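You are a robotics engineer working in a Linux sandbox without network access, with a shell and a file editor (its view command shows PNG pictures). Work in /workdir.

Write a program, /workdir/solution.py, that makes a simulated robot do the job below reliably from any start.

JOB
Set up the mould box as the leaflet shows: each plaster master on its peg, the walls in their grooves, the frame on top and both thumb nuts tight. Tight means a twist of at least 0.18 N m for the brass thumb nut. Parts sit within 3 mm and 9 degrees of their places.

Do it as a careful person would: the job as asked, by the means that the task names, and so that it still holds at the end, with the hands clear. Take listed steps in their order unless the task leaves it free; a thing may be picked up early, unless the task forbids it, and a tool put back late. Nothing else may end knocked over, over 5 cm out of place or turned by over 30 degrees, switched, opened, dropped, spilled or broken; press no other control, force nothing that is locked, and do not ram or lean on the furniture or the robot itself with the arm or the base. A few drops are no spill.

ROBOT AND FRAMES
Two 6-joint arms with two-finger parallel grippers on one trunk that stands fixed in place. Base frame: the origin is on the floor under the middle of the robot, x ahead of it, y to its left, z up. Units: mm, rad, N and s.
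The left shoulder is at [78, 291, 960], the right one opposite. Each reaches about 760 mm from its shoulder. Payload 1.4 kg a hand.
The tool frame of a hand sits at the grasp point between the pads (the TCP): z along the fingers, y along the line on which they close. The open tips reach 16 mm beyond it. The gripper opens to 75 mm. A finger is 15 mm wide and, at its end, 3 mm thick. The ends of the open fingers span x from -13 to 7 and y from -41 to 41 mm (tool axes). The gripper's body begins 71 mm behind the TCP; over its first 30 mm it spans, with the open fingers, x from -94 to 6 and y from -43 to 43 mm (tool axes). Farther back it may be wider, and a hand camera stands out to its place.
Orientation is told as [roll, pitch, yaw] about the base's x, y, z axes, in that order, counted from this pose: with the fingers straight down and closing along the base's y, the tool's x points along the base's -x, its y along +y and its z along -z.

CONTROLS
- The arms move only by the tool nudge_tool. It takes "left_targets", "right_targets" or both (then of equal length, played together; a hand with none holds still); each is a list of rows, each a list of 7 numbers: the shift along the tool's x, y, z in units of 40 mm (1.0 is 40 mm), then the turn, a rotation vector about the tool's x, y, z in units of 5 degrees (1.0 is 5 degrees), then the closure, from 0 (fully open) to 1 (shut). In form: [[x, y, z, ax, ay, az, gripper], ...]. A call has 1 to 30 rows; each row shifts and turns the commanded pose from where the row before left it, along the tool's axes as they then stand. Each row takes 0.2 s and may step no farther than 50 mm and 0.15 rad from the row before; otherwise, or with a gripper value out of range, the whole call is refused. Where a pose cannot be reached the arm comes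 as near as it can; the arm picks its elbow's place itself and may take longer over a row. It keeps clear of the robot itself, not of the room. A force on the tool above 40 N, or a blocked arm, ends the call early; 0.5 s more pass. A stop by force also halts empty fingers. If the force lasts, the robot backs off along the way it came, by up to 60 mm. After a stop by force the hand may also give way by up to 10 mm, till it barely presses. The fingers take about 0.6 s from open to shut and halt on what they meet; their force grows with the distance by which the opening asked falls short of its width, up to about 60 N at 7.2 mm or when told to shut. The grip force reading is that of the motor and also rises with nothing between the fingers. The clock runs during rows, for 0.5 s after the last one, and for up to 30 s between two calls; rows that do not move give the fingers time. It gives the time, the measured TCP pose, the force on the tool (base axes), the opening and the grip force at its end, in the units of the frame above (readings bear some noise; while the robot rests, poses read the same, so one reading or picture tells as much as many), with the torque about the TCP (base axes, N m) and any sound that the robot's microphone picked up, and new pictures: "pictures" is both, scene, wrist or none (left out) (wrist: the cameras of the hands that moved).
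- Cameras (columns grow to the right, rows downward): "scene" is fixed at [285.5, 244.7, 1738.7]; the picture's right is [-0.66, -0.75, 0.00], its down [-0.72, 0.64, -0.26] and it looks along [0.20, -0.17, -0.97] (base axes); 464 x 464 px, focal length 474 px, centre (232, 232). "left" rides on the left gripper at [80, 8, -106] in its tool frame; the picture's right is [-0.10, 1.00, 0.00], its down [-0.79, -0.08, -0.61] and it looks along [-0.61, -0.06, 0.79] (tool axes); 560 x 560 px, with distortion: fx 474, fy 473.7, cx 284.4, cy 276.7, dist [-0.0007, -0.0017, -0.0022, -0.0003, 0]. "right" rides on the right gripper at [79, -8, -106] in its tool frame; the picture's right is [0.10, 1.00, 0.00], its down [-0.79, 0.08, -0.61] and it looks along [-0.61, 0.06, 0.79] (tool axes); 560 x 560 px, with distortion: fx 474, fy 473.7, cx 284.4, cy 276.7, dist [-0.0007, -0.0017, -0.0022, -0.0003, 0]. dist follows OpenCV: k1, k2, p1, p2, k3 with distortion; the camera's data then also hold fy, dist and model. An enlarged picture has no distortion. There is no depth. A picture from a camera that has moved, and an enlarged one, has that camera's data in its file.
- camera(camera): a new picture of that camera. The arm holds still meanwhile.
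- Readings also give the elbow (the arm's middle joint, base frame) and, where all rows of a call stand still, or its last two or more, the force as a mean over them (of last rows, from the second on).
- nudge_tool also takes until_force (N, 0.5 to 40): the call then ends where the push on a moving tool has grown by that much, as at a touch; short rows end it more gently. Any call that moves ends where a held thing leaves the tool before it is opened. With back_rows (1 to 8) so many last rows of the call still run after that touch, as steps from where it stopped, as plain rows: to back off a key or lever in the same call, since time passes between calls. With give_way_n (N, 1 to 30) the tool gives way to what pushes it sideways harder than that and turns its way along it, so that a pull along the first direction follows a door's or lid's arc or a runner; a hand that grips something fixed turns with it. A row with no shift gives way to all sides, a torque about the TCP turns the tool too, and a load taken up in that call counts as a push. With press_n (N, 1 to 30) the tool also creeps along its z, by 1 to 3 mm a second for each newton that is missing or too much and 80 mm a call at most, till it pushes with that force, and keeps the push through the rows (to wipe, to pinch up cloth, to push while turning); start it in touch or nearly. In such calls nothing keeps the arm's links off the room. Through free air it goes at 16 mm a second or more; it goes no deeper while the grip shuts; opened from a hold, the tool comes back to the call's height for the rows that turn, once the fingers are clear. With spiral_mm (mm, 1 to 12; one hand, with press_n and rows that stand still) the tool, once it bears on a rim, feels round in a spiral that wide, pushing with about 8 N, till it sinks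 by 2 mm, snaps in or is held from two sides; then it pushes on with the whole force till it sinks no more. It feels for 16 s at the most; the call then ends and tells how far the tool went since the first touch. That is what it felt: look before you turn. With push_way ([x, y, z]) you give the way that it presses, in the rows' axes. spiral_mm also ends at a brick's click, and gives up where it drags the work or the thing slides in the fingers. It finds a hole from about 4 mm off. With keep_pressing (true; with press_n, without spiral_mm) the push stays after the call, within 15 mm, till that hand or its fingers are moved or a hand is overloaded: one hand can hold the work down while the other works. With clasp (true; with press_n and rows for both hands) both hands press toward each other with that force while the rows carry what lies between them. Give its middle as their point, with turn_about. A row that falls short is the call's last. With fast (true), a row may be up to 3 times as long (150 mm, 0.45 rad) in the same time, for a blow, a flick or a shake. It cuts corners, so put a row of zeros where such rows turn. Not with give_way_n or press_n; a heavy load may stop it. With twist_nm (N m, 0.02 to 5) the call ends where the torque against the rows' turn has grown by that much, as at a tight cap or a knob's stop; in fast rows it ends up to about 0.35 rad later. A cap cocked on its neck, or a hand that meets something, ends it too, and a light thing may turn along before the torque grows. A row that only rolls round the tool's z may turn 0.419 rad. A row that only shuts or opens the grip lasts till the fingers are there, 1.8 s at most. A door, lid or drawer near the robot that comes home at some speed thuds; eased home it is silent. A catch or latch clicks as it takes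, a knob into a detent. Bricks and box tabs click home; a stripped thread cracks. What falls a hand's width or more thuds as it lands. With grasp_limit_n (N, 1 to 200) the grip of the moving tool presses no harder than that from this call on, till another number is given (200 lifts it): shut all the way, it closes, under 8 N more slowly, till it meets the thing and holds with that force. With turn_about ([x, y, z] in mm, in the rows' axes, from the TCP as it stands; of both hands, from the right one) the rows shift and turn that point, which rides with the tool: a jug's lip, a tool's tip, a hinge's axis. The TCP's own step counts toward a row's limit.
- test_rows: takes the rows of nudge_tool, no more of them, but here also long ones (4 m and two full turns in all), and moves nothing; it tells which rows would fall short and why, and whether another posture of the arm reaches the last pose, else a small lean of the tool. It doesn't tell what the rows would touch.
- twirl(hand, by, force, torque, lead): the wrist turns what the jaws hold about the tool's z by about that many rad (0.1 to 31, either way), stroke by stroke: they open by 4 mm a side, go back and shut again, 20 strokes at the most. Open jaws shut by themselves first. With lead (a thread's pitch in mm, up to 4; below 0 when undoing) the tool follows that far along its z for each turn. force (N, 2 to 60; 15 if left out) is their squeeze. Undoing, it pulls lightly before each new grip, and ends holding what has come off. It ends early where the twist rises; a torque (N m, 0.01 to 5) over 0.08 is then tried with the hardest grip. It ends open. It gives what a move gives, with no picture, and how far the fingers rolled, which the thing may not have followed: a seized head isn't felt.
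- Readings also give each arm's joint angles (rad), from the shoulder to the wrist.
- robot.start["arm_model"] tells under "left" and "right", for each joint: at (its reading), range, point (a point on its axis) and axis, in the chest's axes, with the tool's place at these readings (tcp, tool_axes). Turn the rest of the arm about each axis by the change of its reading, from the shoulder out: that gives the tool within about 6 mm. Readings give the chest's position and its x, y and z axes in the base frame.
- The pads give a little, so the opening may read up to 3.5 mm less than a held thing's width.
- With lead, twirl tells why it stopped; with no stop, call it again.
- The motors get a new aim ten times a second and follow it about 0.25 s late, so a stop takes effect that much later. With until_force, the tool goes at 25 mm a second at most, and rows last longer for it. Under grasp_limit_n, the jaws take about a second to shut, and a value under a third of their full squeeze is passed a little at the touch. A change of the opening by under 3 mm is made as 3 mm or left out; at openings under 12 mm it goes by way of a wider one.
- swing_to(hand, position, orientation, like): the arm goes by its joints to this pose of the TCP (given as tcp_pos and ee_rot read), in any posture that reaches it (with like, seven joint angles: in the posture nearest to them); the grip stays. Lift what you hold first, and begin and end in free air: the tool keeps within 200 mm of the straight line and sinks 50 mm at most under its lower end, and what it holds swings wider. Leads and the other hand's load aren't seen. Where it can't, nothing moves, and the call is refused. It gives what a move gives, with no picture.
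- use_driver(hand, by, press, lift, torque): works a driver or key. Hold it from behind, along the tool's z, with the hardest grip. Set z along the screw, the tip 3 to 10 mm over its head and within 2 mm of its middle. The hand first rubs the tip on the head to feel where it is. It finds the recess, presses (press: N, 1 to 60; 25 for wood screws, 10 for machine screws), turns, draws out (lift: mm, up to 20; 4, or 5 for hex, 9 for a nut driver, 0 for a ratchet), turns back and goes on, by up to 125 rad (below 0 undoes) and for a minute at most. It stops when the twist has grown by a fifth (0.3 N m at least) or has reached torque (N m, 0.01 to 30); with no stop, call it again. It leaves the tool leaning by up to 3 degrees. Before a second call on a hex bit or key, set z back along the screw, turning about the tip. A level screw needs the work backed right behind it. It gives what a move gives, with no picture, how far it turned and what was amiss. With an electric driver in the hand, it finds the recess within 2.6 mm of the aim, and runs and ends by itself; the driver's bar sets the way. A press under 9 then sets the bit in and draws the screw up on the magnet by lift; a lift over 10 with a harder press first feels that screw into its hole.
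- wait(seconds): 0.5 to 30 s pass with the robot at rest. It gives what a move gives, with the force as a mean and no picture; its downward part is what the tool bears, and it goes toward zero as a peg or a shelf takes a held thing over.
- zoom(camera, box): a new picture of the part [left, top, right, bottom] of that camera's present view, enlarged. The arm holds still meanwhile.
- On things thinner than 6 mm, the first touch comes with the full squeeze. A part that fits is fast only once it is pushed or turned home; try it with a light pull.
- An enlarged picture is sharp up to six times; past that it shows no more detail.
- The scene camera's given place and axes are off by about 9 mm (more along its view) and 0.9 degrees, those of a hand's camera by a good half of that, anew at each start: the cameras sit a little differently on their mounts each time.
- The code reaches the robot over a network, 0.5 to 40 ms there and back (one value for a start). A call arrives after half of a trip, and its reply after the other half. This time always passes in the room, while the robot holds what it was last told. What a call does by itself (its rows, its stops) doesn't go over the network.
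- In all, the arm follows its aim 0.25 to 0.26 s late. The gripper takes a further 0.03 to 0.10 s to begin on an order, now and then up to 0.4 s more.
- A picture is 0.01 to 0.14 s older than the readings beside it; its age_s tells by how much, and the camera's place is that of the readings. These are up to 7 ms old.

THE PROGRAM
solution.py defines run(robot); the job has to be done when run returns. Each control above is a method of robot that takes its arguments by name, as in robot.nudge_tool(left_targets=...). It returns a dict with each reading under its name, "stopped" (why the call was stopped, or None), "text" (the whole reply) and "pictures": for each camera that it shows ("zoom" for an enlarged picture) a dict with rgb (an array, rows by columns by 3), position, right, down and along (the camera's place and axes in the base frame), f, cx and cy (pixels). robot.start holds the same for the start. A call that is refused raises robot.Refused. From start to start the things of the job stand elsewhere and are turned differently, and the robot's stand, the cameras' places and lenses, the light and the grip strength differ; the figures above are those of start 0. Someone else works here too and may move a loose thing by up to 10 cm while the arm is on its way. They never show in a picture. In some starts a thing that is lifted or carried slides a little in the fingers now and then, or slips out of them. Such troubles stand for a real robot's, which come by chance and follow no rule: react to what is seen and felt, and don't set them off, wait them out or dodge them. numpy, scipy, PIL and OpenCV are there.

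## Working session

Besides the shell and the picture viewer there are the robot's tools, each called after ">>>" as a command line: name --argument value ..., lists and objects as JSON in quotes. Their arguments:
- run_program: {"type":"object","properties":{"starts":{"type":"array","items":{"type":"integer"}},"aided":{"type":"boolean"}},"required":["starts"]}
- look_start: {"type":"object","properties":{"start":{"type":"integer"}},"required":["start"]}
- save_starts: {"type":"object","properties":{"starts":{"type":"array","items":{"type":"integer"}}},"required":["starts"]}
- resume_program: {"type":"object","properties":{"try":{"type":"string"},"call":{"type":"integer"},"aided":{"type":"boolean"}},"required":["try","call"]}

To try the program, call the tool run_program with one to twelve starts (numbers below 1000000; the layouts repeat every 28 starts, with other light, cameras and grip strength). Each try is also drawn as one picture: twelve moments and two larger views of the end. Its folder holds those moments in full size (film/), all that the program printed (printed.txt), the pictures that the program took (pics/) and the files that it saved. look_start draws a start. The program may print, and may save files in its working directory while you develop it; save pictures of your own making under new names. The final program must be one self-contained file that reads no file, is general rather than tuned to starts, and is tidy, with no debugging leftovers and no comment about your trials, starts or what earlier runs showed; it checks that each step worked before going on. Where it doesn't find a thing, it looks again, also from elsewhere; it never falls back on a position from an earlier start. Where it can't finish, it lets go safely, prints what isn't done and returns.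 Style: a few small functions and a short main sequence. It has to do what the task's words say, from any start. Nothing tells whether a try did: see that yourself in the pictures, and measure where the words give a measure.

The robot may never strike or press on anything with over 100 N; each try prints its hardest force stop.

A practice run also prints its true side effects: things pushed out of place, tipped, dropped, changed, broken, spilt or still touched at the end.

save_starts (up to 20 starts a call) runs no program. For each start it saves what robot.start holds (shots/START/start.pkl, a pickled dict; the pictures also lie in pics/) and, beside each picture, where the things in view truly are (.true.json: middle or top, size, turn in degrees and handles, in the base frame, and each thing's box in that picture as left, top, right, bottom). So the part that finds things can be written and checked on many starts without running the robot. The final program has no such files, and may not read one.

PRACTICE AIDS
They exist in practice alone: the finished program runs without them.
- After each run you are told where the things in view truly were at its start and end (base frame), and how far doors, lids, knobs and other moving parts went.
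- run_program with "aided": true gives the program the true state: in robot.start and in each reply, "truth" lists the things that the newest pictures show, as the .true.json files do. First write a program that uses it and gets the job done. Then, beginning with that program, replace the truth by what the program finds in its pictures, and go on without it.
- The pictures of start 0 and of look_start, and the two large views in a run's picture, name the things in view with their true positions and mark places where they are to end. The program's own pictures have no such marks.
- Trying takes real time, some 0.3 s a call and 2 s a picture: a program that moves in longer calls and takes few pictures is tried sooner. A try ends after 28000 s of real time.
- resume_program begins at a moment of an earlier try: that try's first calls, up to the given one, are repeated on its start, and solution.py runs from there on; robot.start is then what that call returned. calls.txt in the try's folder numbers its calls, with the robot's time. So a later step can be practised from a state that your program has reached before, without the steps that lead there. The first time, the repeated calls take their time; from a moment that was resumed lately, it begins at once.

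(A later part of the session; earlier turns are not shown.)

```bash
cd /workdir && ls && ls runs/010_start0 | head -30 && cat runs/010_start0/log.txt | head -120
```

```text
dev
pics
runs
shots
solution.py
src
start0
v
calls.txt
film
film.png
log.txt
pics
printed.txt
solution.py
v000.pkl
v000.png
v001.pkl
v001.png
v002.pkl
v002.png
v003.pkl
v003.png
v004.pkl
v004.png
v005.pkl
v005.png
v006.pkl
v006.png
v007.pkl
v007.png
v008.pkl
v008.png
v009.pkl
v009.png
v010.pkl
v010.png
v011.pkl
[0|0] left VIEW 0 grid (645, 0.85) innov [1.   3.21 0.9 ] [ 0.94  0.19 -2.56] at tcp [0.27 1.42 0.53]
[1|1] right VIEW 1 grid (735, 0.88) innov [-0.75  9.95 -2.67] [ 1.37 -0.88  0.54] at tcp [ 0.78 13.28 -1.12]
[3|6] right travel [ 200. -480.  930.] miss [-0.75  0.35 -4.35] [  0.19 -13.71  -4.87   3.4   -0.14   6.47]
[3|6] skip plate 0
[4|9] left travel [471.22 153.33 870.88] miss [ 1.63 -0.46  0.18] [ 1.37 -0.19  2.19  4.44  2.81  3.63]
[5|9] left VIEW 2 grid (642, 0.83) innov [-0.85 -0.59  3.43] [ 0.61  0.39 -0.12] at tcp [-1.75  0.53  2.49]
[7|14] left travel [463.24 126.73 870.88] miss [ 1.29 -0.26  3.54] [ 1.94  5.66  3.82 -1.89  3.94 -3.79]
[8|14] left VIEW 4 grid (672, 0.78) innov [-2.72 -2.38  0.52] [-0.08  0.18 -0.18] at tcp [-2.87 -2.7   0.27]
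[10|18] left travel [471.56 139.91 845.  ] miss [-0.93 -1.37 -0.74] [-2.33  1.24 -5.27  3.24  4.09  2.96]
[11|18] left VIEW 6 grid (640, 0.83) innov [0.16 2.72 0.07] [-0.03  0.06  0.36] at tcp [0.36 3.04 0.04]
[13|21] left travel [433.77 130.88 853.56] miss [ 0.41 -1.17  0.16] [-2.17 -4.18  7.63 -5.81 -2.13 -8.63]
[14|21] left VIEW 8 grid (562, 0.85) innov [-1.63 -0.12  0.41] [ 0.05  0.1  -0.19] at tcp [-1.72 -0.4   0.23]
[16|22] right travel [ 200. -480.  930.] miss [ 0.12 -0.29  1.49] [ 0.18  8.85 -2.29  2.76 -0.21  1.22]
[16|22] skip holder 0
[17|26] left travel [500.22 351.33 870.88] miss [ 1.52 -0.26  0.43] [-0.47 -1.34  4.39  1.3   0.48  3.1 ]
[18|26] left VIEW 10 grid (657, 0.9) innov [-0.48 -4.49 -0.84] [-0.4  -0.2  -0.03] at tcp [-0.16 -5.25 -0.23]
[20|31] left travel [492.24 324.73 870.88] miss [ 1.19  2.06 -0.85] [ 1.65 -2.85  3.22  2.4  -8.35 -6.09]
[21|31] left VIEW 12 grid (829, 0.97) innov [-0.23  0.72 -0.04] [-0.21 -0.1  -0.04] at tcp [-0.01  0.29 -0.15]
[23|35] left travel [500.56 337.91 845.  ] miss [-2.43  0.32 -3.35] [-1.73 -6.19 -4.17 -3.05 -6.25  2.22]
[24|35] left VIEW 14 grid (631, 0.93) innov [-0.59  1.3   0.71] [0.05 0.09 0.24] at tcp [-0.54  1.65  0.56]
[26|38] left travel [462.77 328.88 853.56] miss [-0.29  0.77 -0.83] [ 0.09 -2.27  0.32 -0.79 -6.75 -8.36]
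[27|38] left VIEW 16 grid (584, 0.99) innov [-0.65 -2.06  0.46] [ 0.13  0.1  -0.17] at tcp [-0.76 -2.2   0.3 ]
[29|41] left travel [200. 480. 930.] miss [-0.86 -0.56 -2.54] [  2.4  -12.48   0.26  -3.64   4.05   7.28]
[29|41] skip frame 0
[30|45] right travel [ 490.23 -212.42  869.96] miss [ 1.85 -2.87  0.57] [  3.13  -4.     8.04  -1.84 -10.96  -1.03]
[31|45] right VIEW 18 grid (937, 0.96) innov [-10.91  -1.26  -0.65] [ 1.32 -0.36  0.11] at tcp [-10.41   1.22   1.41]
[33|50] right travel [ 482.17 -185.68  869.96] miss [ 0.64 -2.39  3.84] [  2.4   15.4  -10.32   5.89  -8.5   -3.35]
[34|50] right VIEW 20 grid (951, 0.96) innov [-1.7   0.71  0.52] [ 0.39  0.14 -0.02] at tcp [-1.98  1.43  0.01]
[36|54] right travel [ 490.5 -199.   845. ] miss [ 1.19 -0.53  0.48] [-1.35  1.48 -0.32  3.71 -6.71  6.84]
[37|54] right VIEW 22 grid (745, 0.93) innov [-0.79 -2.25 -0.09] [-0.01 -0.07 -0.32] at tcp [-0.36 -2.62 -0.01]
[39|56] right travel [ 452.94 -189.95  852.65] miss [-0.98  2.1  -1.85] [-5.98 -3.51 -1.7   1.33 -2.96 -5.51]
[40|56] right VIEW 24 grid (662, 0.98) innov [-0.69 -0.08  0.9 ] [-0.06  0.14  0.09] at tcp [-0.85  0.01  0.66]
[42|58] left travel [200. 480. 930.] miss [ 0.13 -0.    2.74] [ 1.32 12.7   0.51 -1.42  1.75 -2.79]
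[42|58] skip plate 0
[42|58] skip plate -1.3
[42|58] skip plate 0.9
[42|58] skip plate -0.6
[42|58] skip plate 0.2
[43|59] left travel [200. 480. 930.] miss [-0.32 -0.57 -1.71] [ 0.93 -8.72  0.52 -1.65  2.07 -2.85]
[44|60] left travel [200. 480. 930.] miss [0.57 0.01 2.78] [ 0.17 13.73 -0.01  0.47  1.67 -3.58]
[45|65] right travel [368.61 -69.76 845.  ] miss [2.36 1.43 1.22] [ 0.31 -0.2   6.79  2.37 -0.13  2.89]
[46|67] right go [368.61 -69.76 815.  ] miss [0.99 0.74 2.27] [-0.52  8.41 -3.69  4.77 -0.33  4.36]
[47|67] right VIEW 26 grid (701, 0.9) innov [ 2.81 -0.91  0.31] [-0.32 -0.15  0.03] at tcp [ 3.01 -1.52 -0.11]
[49|70] right travel [376.51 -75.35 845.  ] miss [2.05 1.87 2.24] [ 0.36  4.    4.1   3.93  4.12 -2.6 ]
[50|71] right go [376.51 -75.35 815.  ] miss [1.87 0.84 1.58] [ 1.9   6.49 -2.94  8.47  2.88 -2.91]
[51|71] right VIEW 28 grid (857, 0.96) innov [ 0.09  0.47 -0.1 ] [ 0.02 -0.06  0.03] at tcp [ 0.18  0.56 -0.02]
[53|75] right travel [374.48 -85.61 845.  ] miss [ 0.12  0.03 -1.36] [ 1.2  -4.46  0.81  0.47  2.61 -4.54]
[54|76] right go [374.48 -85.61 815.  ] miss [3.8  0.32 2.79] [3.87 6.4  1.88 7.99 1.57 1.53]
[55|76] right VIEW 30 grid (672, 0.94) innov [ 0.09 -0.8   0.9 ] [ 0.1  -0.22  0.  ] at tcp [ 0.51 -0.62  1.01]
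[57|77] right grip 50 -> 49.9 0.0
[58|81] right travel [368. -79. 804.] miss [0.32 2.31 0.56] [-4.63 -1.42  5.61 -0.97  0.88  3.4 ]
[59|81] right VIEW 32 grid (662, 0.95) innov [-0.13  0.03 -0.59] [-0.05  0.07 -0.21] at tcp [-0.05 -0.28 -0.71]
[60|82] right go [368. -79. 774.] miss [1.22 2.52 1.49] [-3.44  2.65  3.53  2.48  1.48  1.35]
[61|82] right VIEW 33 grid (554, 0.92) innov [-0.03 -0.5   0.51] [-0.    0.11  0.1 ] at tcp [-0.33 -0.4   0.4 ]
[62|84] right go [368. -79. 759.] miss [1.95 2.52 0.  ] [-2.31 -4.97 10.72 -0.13  1.25 -1.19]
[63|85]   pulse [ 1.95  2.52  0.    0.   -0.    0.  ] want [  2.25   0.     0.   -12.31  -1.71   0.  ] got [-0.91 -0.64 -0.11 -8.46 -1.56  0.09]
[64|86]   pulse [ 0.02  1.47  0.11 -0.    0.    0.  ] want [ 3.21  0.    0.   -3.17  0.    0.  ] got [ 1.38  0.51  0.2  -6.43  0.3   0.21]
[65|87]   pulse [-0.89  0.35  0.6  -0.    0.01  0.  ] want [ 0.    0.    0.    2.55 -4.44  0.  ] got [-1.14 -0.26 -0.15  3.9  -3.72  0.51]
[66|88]   pulse [-0.09  0.61  0.31 -0.01  0.    0.  ] want [2.5 0.  0.  0.  2.5 0. ] got [ 1.61 -0.15  0.2   0.4   3.95 -0.82]
[67|90]   pulse [ 0.    0.73  0.28 -0.    0.    0.  ] want [ 0.    0.    0.   -1.49 -3.67  0.  ] got [-1.89 -0.77  0.62 -1.88 -2.15  0.07]
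[68|90] right VIEW 34 grid (515, 0.93) innov [-0.4   0.18  0.04] [-0.08 -0.04  0.08] at tcp [-0.41  0.13  0.01]
[69|91]   pulse [-0.11  0.74  0.17 -0.    0.01  0.  ] want [ 0.    0.    0.   -1.09 -4.02  0.  ] got [-0.09  0.47 -0.34  0.26 -0.58 -0.05]
[70|92]   pulse [-0.05  0.7   0.27 -0.    0.01  0.  ] want [ 0.    0.    0.   -1.21 -3.66  0.  ] got [-0.07  0.02 -0.1  -0.02 -0.76 -0.05]
[71|93]   pulse [-0.03  0.6   0.27 -0.01  0.    0.  ] want [ 0.    0.    0.   -1.06 -3.1   0.  ] got [-0.37 -0.46  0.34 -0.12 -1.24  0.38]
[72|94]   pulse [ 0.01  0.54  0.15 -0.01  0.    0.  ] want [ 2.07  0.    0.   -1.12  2.12  0.  ] got [ 0.43 -0.03  0.08 -0.02  0.49  0.29]
[73|96]   pulse [ 0.08  0.47  0.16 -0.01  0.    0.  ] want [ 0.    0.    0.   -1.17 -2.05  0.  ] got [-1.58 -0.21  0.04  0.21 -1.   -0.35]
[74|97] right grip 0 -> 24.6 60.1
[75|97] right VIEW 35 grid (566, 0.93) innov [-0.29  0.48 -0.08] [ 0.08 -0.    0.14] at tcp [-0.42  0.77  0.01]
[76|99] right go [367.73 -79.19 828.93] miss [-1.11  0.03 -1.77] [-1.55 -3.   -2.99  1.74 -0.15 -0.37]
[77|99] right VIEW 36 grid (779, 0.94) innov [ 0.38  0.64 -0.79] [0.01 0.02 0.04] at tcp [ 0.29  0.69 -0.81]
[79|101] right travel [ 380. -200.  940.] miss [ 0.94 -0.4  -2.96] [ 2.49 -9.02  0.75  3.1   1.45 -1.73]
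[80|105] right travel [400. -60. 960.] miss [-15.76  -2.47  13.01] [  1.82   1.2   -1.93  -0.82 121.63   0.98]
[80|105] slack -20.48 22.69
[81|109] left travel [ 414.76   -0.77 1006.  ] miss [ 1.29  1.52 -1.19] [ 5.01 -0.67 -3.68  2.11  3.1   2.9 ]
[82|109] left VIEW 38 grid (313, 0.94) innov [ 3.12  5.34 -2.87] [ 0.87 -0.62  0.15] at tcp [ 3.99  6.03 -4.59]
[84|114] left travel [200. 480. 930.] miss [-1.2   0.06 -3.55] [  1.53 -10.04  -6.39   5.52  -3.31  -1.84]
[85|118] right travel [ 380. -200.  940.] miss [ 1.7   0.89 -0.41] [-2.67 -8.38 10.84 -2.62 -1.03  5.82]
[86|120] right travel [367.73 -79.19 818.93] miss [ 1.95 -0.32 -1.93] [ 1.6  -6.06  2.91  5.73 -2.74  5.04]
[87|123] right go [367.73 -79.19 759.93] miss [ 1.99 -0.07  0.32] [ 0.55 -2.48  6.87 -1.68 -3.63  6.69]
[88|124] right grip 50 -> 50.6 0.1
[89|125] right go [367.73 -79.19 828.93] miss [ 0.86  0.41 -0.71] [-1.57 -7.6   9.72 -5.18 -3.04  4.92]
[90|127] right grip 75 -> 74.9 0.0
[91|128] left travel [200. 480. 930.] miss [-0.82 -0.08  1.55] [ 0.53 13.61 -5.86  3.05 -2.46 -1.54]
[92|130] right travel [430.61 -20.76 845.  ] miss [ 1.59  1.08 -1.06] [ -1.19 -14.51  23.87  -8.57  -2.6    6.26]
[93|132] right go [430.61 -20.76 815.  ] miss [0.74 0.69 0.4 ] [-1.22 -5.77 12.7  -6.17 -2.65  0.68]
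[94|132] right VIEW 40 grid (728, 0.86) innov [-0.78 -2.04 -0.85] [-0.06  0.1  -0.3 ] at tcp [-0.55 -2.19 -0.95]
[96|135] right travel [438.51 -26.35 845.  ] miss [-2.99 -0.12  5.17] [ -1.4  -24.27  66.92 -56.26   3.62  -4.03]
[97|136] right go [438.51 -26.35 815.  ] miss [2.91 2.96 0.85] [ -0.95 -16.8   37.97 -11.21   3.04  -3.07]
[98|136] right VIEW 42 grid (805, 0.93) innov [-0.53  0.94 -0.21] [-0.12 -0.03  0.23] at tcp [-0.61  1.01 -0.24]
[100|140] right travel [436.48 -36.61 845.  ] miss [0.21 0.06 0.77] [ 1.77 -3.15  7.99 -8.45  4.76 -6.3 ]
[101|141] right go [436.48 -36.61 815.  ] miss [1.86 2.04 2.07] [-0.61 -1.18 10.02 -1.76  4.29 -3.13]
[102|141] right VIEW 44 grid (783, 0.96) innov [0.04 0.65 0.98] [ 0.07 -0.07 -0.01] at tcp [0.16 0.77 0.99]
[104|142] right grip 50 -> 49.9 0.0
[105|145] right travel [430. -30. 816.] miss [1.03 2.7  0.22] [ -2.42 -11.02  22.36  -7.67   5.66   6.94]
[106|145] right VIEW 46 grid (742, 0.89) innov [ 1.22 -1.23 -0.75] [ 0.06 -0.02 -0.24] at tcp [ 1.36 -1.44 -0.7 ]
[107|147] right go [430. -30. 786.] miss [0.74 2.3  1.7 ] [-2.09 -1.9  11.04 -3.83  4.49  2.65]
[108|147] right VIEW 47 grid (641, 0.85) innov [-0.49  0.54  0.64] [-0.1   0.07  0.12] at tcp [-0.66  0.5   0.51]
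[109|148] right go [430. -30. 771.] miss [ 1.5   1.7  -0.04] [-0.21 -9.94 19.57 -7.11  4.3   2.57]
[110|149]   pulse [ 1.5   1.7  -0.04  0.01 -0.    0.  ] want [ 0.    0.    0.   -8.95 -4.32  0.  ] got [ -0.12  -0.68   7.75 -13.75  -3.38  -0.06]
[111|151]   pulse [ 0.8   0.71  1.72 -0.    0.    0.  ] want [ 0.    0.   -7.09  4.5  -1.29  0.  ] got [-0.29  0.48 -0.61  3.52 -0.77 -0.21]
[112|152]   pulse [ 1.43  1.1   1.66 -0.    0.    0.  ] want [ 0.    0.   -7.41  1.78 -1.36  0.  ] got [-0.77 -0.98  0.92 -1.34 -0.64  0.1 ]
[113|153]   pulse [ 1.09  1.19  1.45 -0.    0.    0.  ] want [ 0.    0.   -6.38  1.54 -2.84  0.  ] got [-0.61 -0.24  4.6  -1.35 -0.16  0.27]
[114|154]   pulse [ 1.81  1.9   2.35 -0.   -0.    0.  ] want [  0.     0.   -10.27   2.13  -4.78  -2.12] got [-0.1  -0.3   0.06 -0.27 -0.34 -0.08]
[115|154] right VIEW 48 grid (585, 0.84) innov [-0.69  0.46  0.37] [-0.05  0.03  0.11] at tcp [-0.79  0.5   0.3 ]
[116|156]   pulse [ 2.52  1.35  1.93  0.   -0.    0.  ] want [ 0.    0.   -9.54  0.    0.    0.  ] got [ 0.54 -0.06 -0.09 -4.41  0.71  0.38]
[117|157]   pulse [ 1.67  0.67  2.06 -0.    0.    0.  ] want [ 0.    0.   -9.14  4.03  1.55  0.  ] got [-0.22  0.37 -0.53  1.76  0.79 -0.12]
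[118|158]   pulse [ 1.83  1.05  2.07 -0.    0.    0.  ] want [ 0.    0.   -9.3   2.84  0.    0.  ] got [-0.53  0.57 -6.54  6.69  0.14 -0.37]
[119|159]   pulse [1.48 1.17 0.72 0.   0.   0.  ] want [ 0.    0.    0.   -7.68 -1.62  0.  ] got [  0.48  -1.07   2.94 -16.52  -0.15   0.34]
[120|160]   pulse [-1.2  -0.7   1.44 -0.01  0.01  0.  ] want [0.   0.   0.   5.98 0.   0.  ] got [-0.74  0.26 13.27  2.   -0.22 -0.53]
[121|161] right grip 0 -> 19.5 59.2
[122|161] right VIEW 49 grid (609, 0.83) innov [ 0.36 -0.68 -0.09] [ 0.19 -0.03 -0.03] at tcp [ 0.42 -0.36  0.03]
[123|163] right go [427.61 -31.37 836.95] miss [1.46 1.39 1.8 ] [ -1.22  -7.76  22.65 -11.29  -0.84  -0.81]
[124|163] right VIEW 50 grid (784, 0.88) innov [ 0.36  0.75 -1.07] [-0.07  0.03  0.04] at tcp [ 0.27  0.68 -1.15]
[126|166] right travel [ 380. -200.  940.] miss [ 1.88  2.32 -3.41] [ -4.28 -18.94  13.09  -2.76   1.72  -2.99]
[127|170] right travel [400. -60. 960.] miss [-13.52  -1.65  14.33] [  0.23   2.69   2.68   9.48 114.29  -7.92]
[127|170] slack -19.15 22.91
[128|174] left travel [ 412.42   -1.57 1004.74] miss [ 2.54 -0.15 -0.97] [ 2.92 -8.05  8.86  0.95  0.04 -0.48]
[129|174] left VIEW 52 grid (329, 0.96) innov [ 0.16  0.2  -0.28] [-0.02 -0.05 -0.01] at tcp [ 0.21  0.14 -0.17]
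[131|179] left travel [200. 480. 930.] miss [ 1.59  1.56 -2.77] [ -1.21 -18.79   5.41   5.23  -3.79  -5.2 ]
[132|183] right travel [ 380. -200.  940.] miss [ 1.67  0.89 -1.4 ] [-3.95 -5.07  2.82  5.33 -5.01  0.9 ]
```

```bash
cd /workdir && cat src/a_base.py src/b_view.py
```

```text
"""Sets up the mould box: masters on their pegs, walls, frame and thumb nuts.

All places are in the frame of the cutting mat, whose grid tells each wrist picture's true pose.
"""
import itertools

import cv2
import numpy as np
from scipy.spatial import cKDTree
from scipy.spatial.transform import Rotation

TABLE = 740.0
PITCH = 12.5
UP = np.array([0.0, 0.0, 1.0])
DOWN = np.diag([-1.0, 1.0, -1.0])


class Trouble(Exception):
    """A step could not be done."""


# ---------------------------------------------------------------- poses

def rot(vector):
    return cv2.Rodrigues(np.array(vector, float))[0]


def rotvec(R):
    return Rotation.from_matrix(R).as_rotvec()


def pose(p=(0, 0, 0), R=np.eye(3)):
    T = np.eye(4)
    T[:3, :3], T[:3, 3] = R, p
    return T


def flat(x, y, yaw=0.0, z=TABLE):
    """The pose of a thing that stands level."""
    return pose((x, y, z), rot(UP * yaw))


def downward(p, yaw, lean=0.0):
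    """A tool pose; a lean above zero points the fingers away from the camera's side."""
    return pose(p, rot(UP * yaw) @ rot([0, -lean, 0]) @ DOWN)


def inv(T):
    return pose(-T[:3, :3].T @ T[:3, 3], T[:3, :3].T)


def at(T, points):
    return np.asarray(points, float) @ T[:3, :3].T + T[:3, 3]


def raised(T, dz):
    return pose(T[:3, 3] + UP * dz, T[:3, :3])


def nudged(T, step):
    """T shifted and turned along its own axes."""
    return T @ pose(step[:3], rot(step[3:]))


def gap(A, B):
    """The shift and the turn from A to B, in the mat's axes."""
    return np.r_[B[:3, 3] - A[:3, 3], rotvec(B[:3, :3] @ A[:3, :3].T)]


def yaw_of(T):
    return np.arctan2(-T[0, 1], T[1, 1])


def wrap(x, period=2 * np.pi):
    return x - np.round(x / period) * period


def norm(v):
    return np.linalg.norm(v, axis=-1)


# ---------------------------------------------------------------- pictures

class View:
    """A picture, its lens and its camera's pose T."""

    def __init__(self, picture):
        self.rgb = picture["rgb"]
        self.f = picture["f"]
        self.K = np.array([[self.f, 0, picture["cx"]], [0, picture.get("fy", self.f), picture["cy"]], [0, 0, 1]])
        self.dist = np.array(picture.get("dist", np.zeros(5)), float)
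        axes = np.array([picture["right"], picture["down"], picture["along"]]).T
        self.T = pose(picture["position"], Rotation.from_matrix(axes).as_matrix())

    def rays(self, pixels):
        p = cv2.undistortPoints(np.asarray(pixels, float).reshape(-1, 1, 2), self.K, self.dist)
        return np.c_[p.reshape(-1, 2), np.ones(len(p))]

    def pixels(self, points):
        """Where points, given in the camera's axes, show."""
        depth = np.maximum(points[..., 2], 5.0)
        x, y = points[..., 0] / depth, points[..., 1] / depth
        k1, k2, p1, p2, _ = self.dist
        r = np.minimum(x * x + y * y, 2)
        k = 1 + k1 * r + k2 * r * r
        bent = np.stack([x * k + 2 * p1 * x * y + p2 * (r + 2 * x * x),
                         y * k + p1 * (r + 2 * y * y) + 2 * p2 * x * y], -1)
        return bent * np.diag(self.K)[:2] + self.K[:2, 2]

    def project(self, points):
        return self.pixels(at(inv(self.T), points))

    def ground(self, pixels, z=TABLE):
        d = self.rays(pixels) @ self.T[:3, :3].T
        return self.T[:3, 3] + d * ((z - self.T[2, 3]) / np.minimum(d[:, 2:], -1e-3))

    def sample(self, image, pixels):
        p = np.asarray(pixels, np.float32)
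        grid = p.reshape(len(p), -1, 2)
        found = cv2.remap(image, grid, None, cv2.INTER_LINEAR, borderMode=cv2.BORDER_REPLICATE)
        return found.reshape(p.shape[:-1] + image.shape[2:])


def line_bits(rgb):
    """Short straight pieces of the mat's lines: middle, direction, strength and length."""
    g = cv2.GaussianBlur(np.log(rgb.astype("f4").mean(2) + 12), (0, 0), 1.3)
    gy, gx = np.gradient(g)
    gxy, gxx = np.gradient(gx)
    gyy = np.gradient(gy, axis=0)
    half = np.hypot((gxx - gyy) / 2, gxy)
    across, along = (gxx + gyy) / 2 - half, (gxx + gyy) / 2 + half
    angle = 0.5 * np.arctan2(-2 * gxy, gyy - gxx)
    nx, ny = np.cos(angle), np.sin(angle)
    t = -(gx * nx + gy * ny) / np.minimum(across, -1e-6)
    colour = cv2.GaussianBlur(rgb.astype("f4"), (0, 0), 2)
    ridge = (across < -0.004) & (abs(along) < -0.25 * across) & (np.maximum(abs(t * nx), abs(t * ny)) < 0.55)
    ridge &= np.ptp(colour, axis=2) < 0.35 * colour.max(2) + 4
    ridge[:4] = ridge[-4:] = ridge[:, :4] = ridge[:, -4:] = False
    label = cv2.connectedComponents(ridge.astype("u1"))[1]
    v, u = np.nonzero(label)
    bit = np.unique(label[v, u] * 1000 + u // 24 * 30 + v // 24, return_inverse=True)[1]
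    count = np.bincount(bit)

    def mean(values):
        return np.bincount(bit, values) / count

    x, y = u + (t * nx)[v, u], v + (t * ny)[v, u]
    dx, dy = x - mean(x)[bit], y - mean(y)[bit]
    xx, yy, xy = mean(dx * dx), mean(dy * dy), mean(dx * dy)
    slope = 0.5 * np.arctan2(2 * xy, xx - yy)
    keep = (count >= 4) & ((xx + yy) / 2 - np.hypot((xx - yy) / 2, xy) < 0.15)
    return (np.c_[mean(x), mean(y)][keep], np.c_[np.cos(slope), np.sin(slope)][keep],
            mean(-across[v, u])[keep], count[keep])


class Grid:
    """The mat's lines as one picture shows them, and the camera pose R, C that lays them on the grid."""

    def __init__(self, view):
        self.f, self.R, self.C = view.f, view.T[:3, :3].copy(), view.T[:3, 3].copy()
        pixels, tangent, strength, count = line_bits(view.rgb)
        rays = view.rays(pixels)
        normal = np.cross(rays, view.rays(pixels + tangent) - rays) @ self.R.T
        d = rays @ self.R.T
        coarse = (self.C[2] - TABLE) * norm(d) / np.maximum(d[:, 2] ** 2, 1e-6) / self.f
        weight = np.minimum(strength / 0.02, 1) * np.minimum(count / 12, 1) * (d[:, 2] < -0.15) * (coarse < 2)
        angle = np.arctan2(normal[:, 1], normal[:, 0])
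        turn = np.angle((weight * np.exp(4j * angle)).sum()) / 4
        self.R = rot(-UP * turn) @ self.R
        keep = (weight > 0) & (np.cos(4 * (angle - turn)) > 0.6)
        self.family = (np.cos(2 * (angle - turn)) < 0).astype(int)[keep]
        self.rays, self.weight, self.strength = rays[keep], weight[keep], strength[keep]

    def places(self):
        """Each bit's coordinate across its line, its derivatives by the pose, and its scatter."""
        d, height = self.rays @ self.R.T, self.C[2] - TABLE
        slope = d[np.arange(len(d)), self.family] / -d[:, 2]
        by_shift = np.eye(3)[self.family]
        by_shift[:, 2] = slope
        by_ray = by_shift * (height / -d[:, 2:])
        scatter = np.hypot(norm((by_ray @ self.R)[:, :2]) / self.f / 2, 0.3)
        return self.C[self.family] + height * slope, np.c_[by_shift, np.cross(d, by_ray)], scatter

    def improve(self, miss, J, weight, scale, damping):
        w = weight / (1 + (miss / scale) ** 2) ** 2
        H = (J.T * w) @ J
        step = -np.linalg.solve(H + np.diag([1e-2] * 3 + [damping] * 3), (J.T * w) @ miss)
        self.C, self.R = self.C + step[:3], rot(step[3:]) @ self.R
        return H

    def fit_spacing(self):
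        """Tilt and height from the spacing of ever more distant pairs of bits."""
        d = self.rays @ self.R.T
        tree = cKDTree(np.c_[d[:, :2] * (self.C[2] - TABLE) / -d[:, 2:], self.family * 1e4])
        for radius in (20, 40, 80, 160):
            pairs = tree.query_pairs(radius, output_type="ndarray")
            a, b = np.random.default_rng(0).permutation(pairs)[:4000].T
            for scale in (5, 3, 2, 1.5):
                x, J, scatter = self.places()
                s = np.hypot(scatter[a], scatter[b])
                self.improve(wrap(x[a] - x[b], PITCH) / s, (J[a] - J[b]) / s[:, None],
                             self.weight[a] * self.weight[b], scale, 1e3)

    def fit_lines(self):
        """The whole pose; returns its information matrix and which bits lie on lines."""
        x, J, scatter = self.places()
        phase = self.weight / scatter ** 2 * np.exp(2j * np.pi * x / PITCH)
        for k in (0, 1):
            self.C[k] -= np.angle(phase[self.family == k].sum()) / (2 * np.pi) * PITCH
        for scale in (4, 3, 2.5, 2, 2):
            x, J, scatter = self.places()
            miss = wrap(x, PITCH) / scatter
            H = self.improve(miss, J / scatter[:, None], self.weight, scale, 1e-2)
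        return H, abs(miss) < 2

    def count_lines(self, good, guess):
        """Every fourth line is bold: that and the guessed place tell which line is which."""
        line = np.round(self.places()[0] / PITCH) % 4
        for k in (0, 1):
            sets = [self.strength[good & (self.family == k) & (line == j)] for j in range(4)]
            bold = np.array([np.minimum(s, 0.08).mean() if len(s) > 3 else np.nan for s in sets])
            clear = not np.isnan(bold).any() and bold.max() > 1.2 * np.sort(bold)[-2]
            if clear:
                self.C[k] -= np.argmax(bold) * PITCH
            self.C[k] = guess[k] + wrap(self.C[k] - guess[k], PITCH * (4 if clear else 1))


def mat_pose(view):
    """The camera's true pose near view.T and its information matrix, or None if too little grid shows."""
    grid = Grid(view)
    if np.bincount(grid.family, minlength=2).min() < 12:
        return None
    grid.fit_spacing()
    H, good = grid.fit_lines()
    grid.count_lines(good, view.T[:3, 3])
    view.grid = (int(good.sum()), round(float(grid.weight[good].sum() / grid.weight.sum()), 2))  #dbg
    if good.sum() < 40 or grid.weight[good].sum() < 0.5 * grid.weight.sum():
        return None
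    return pose(grid.C, grid.R), H
```

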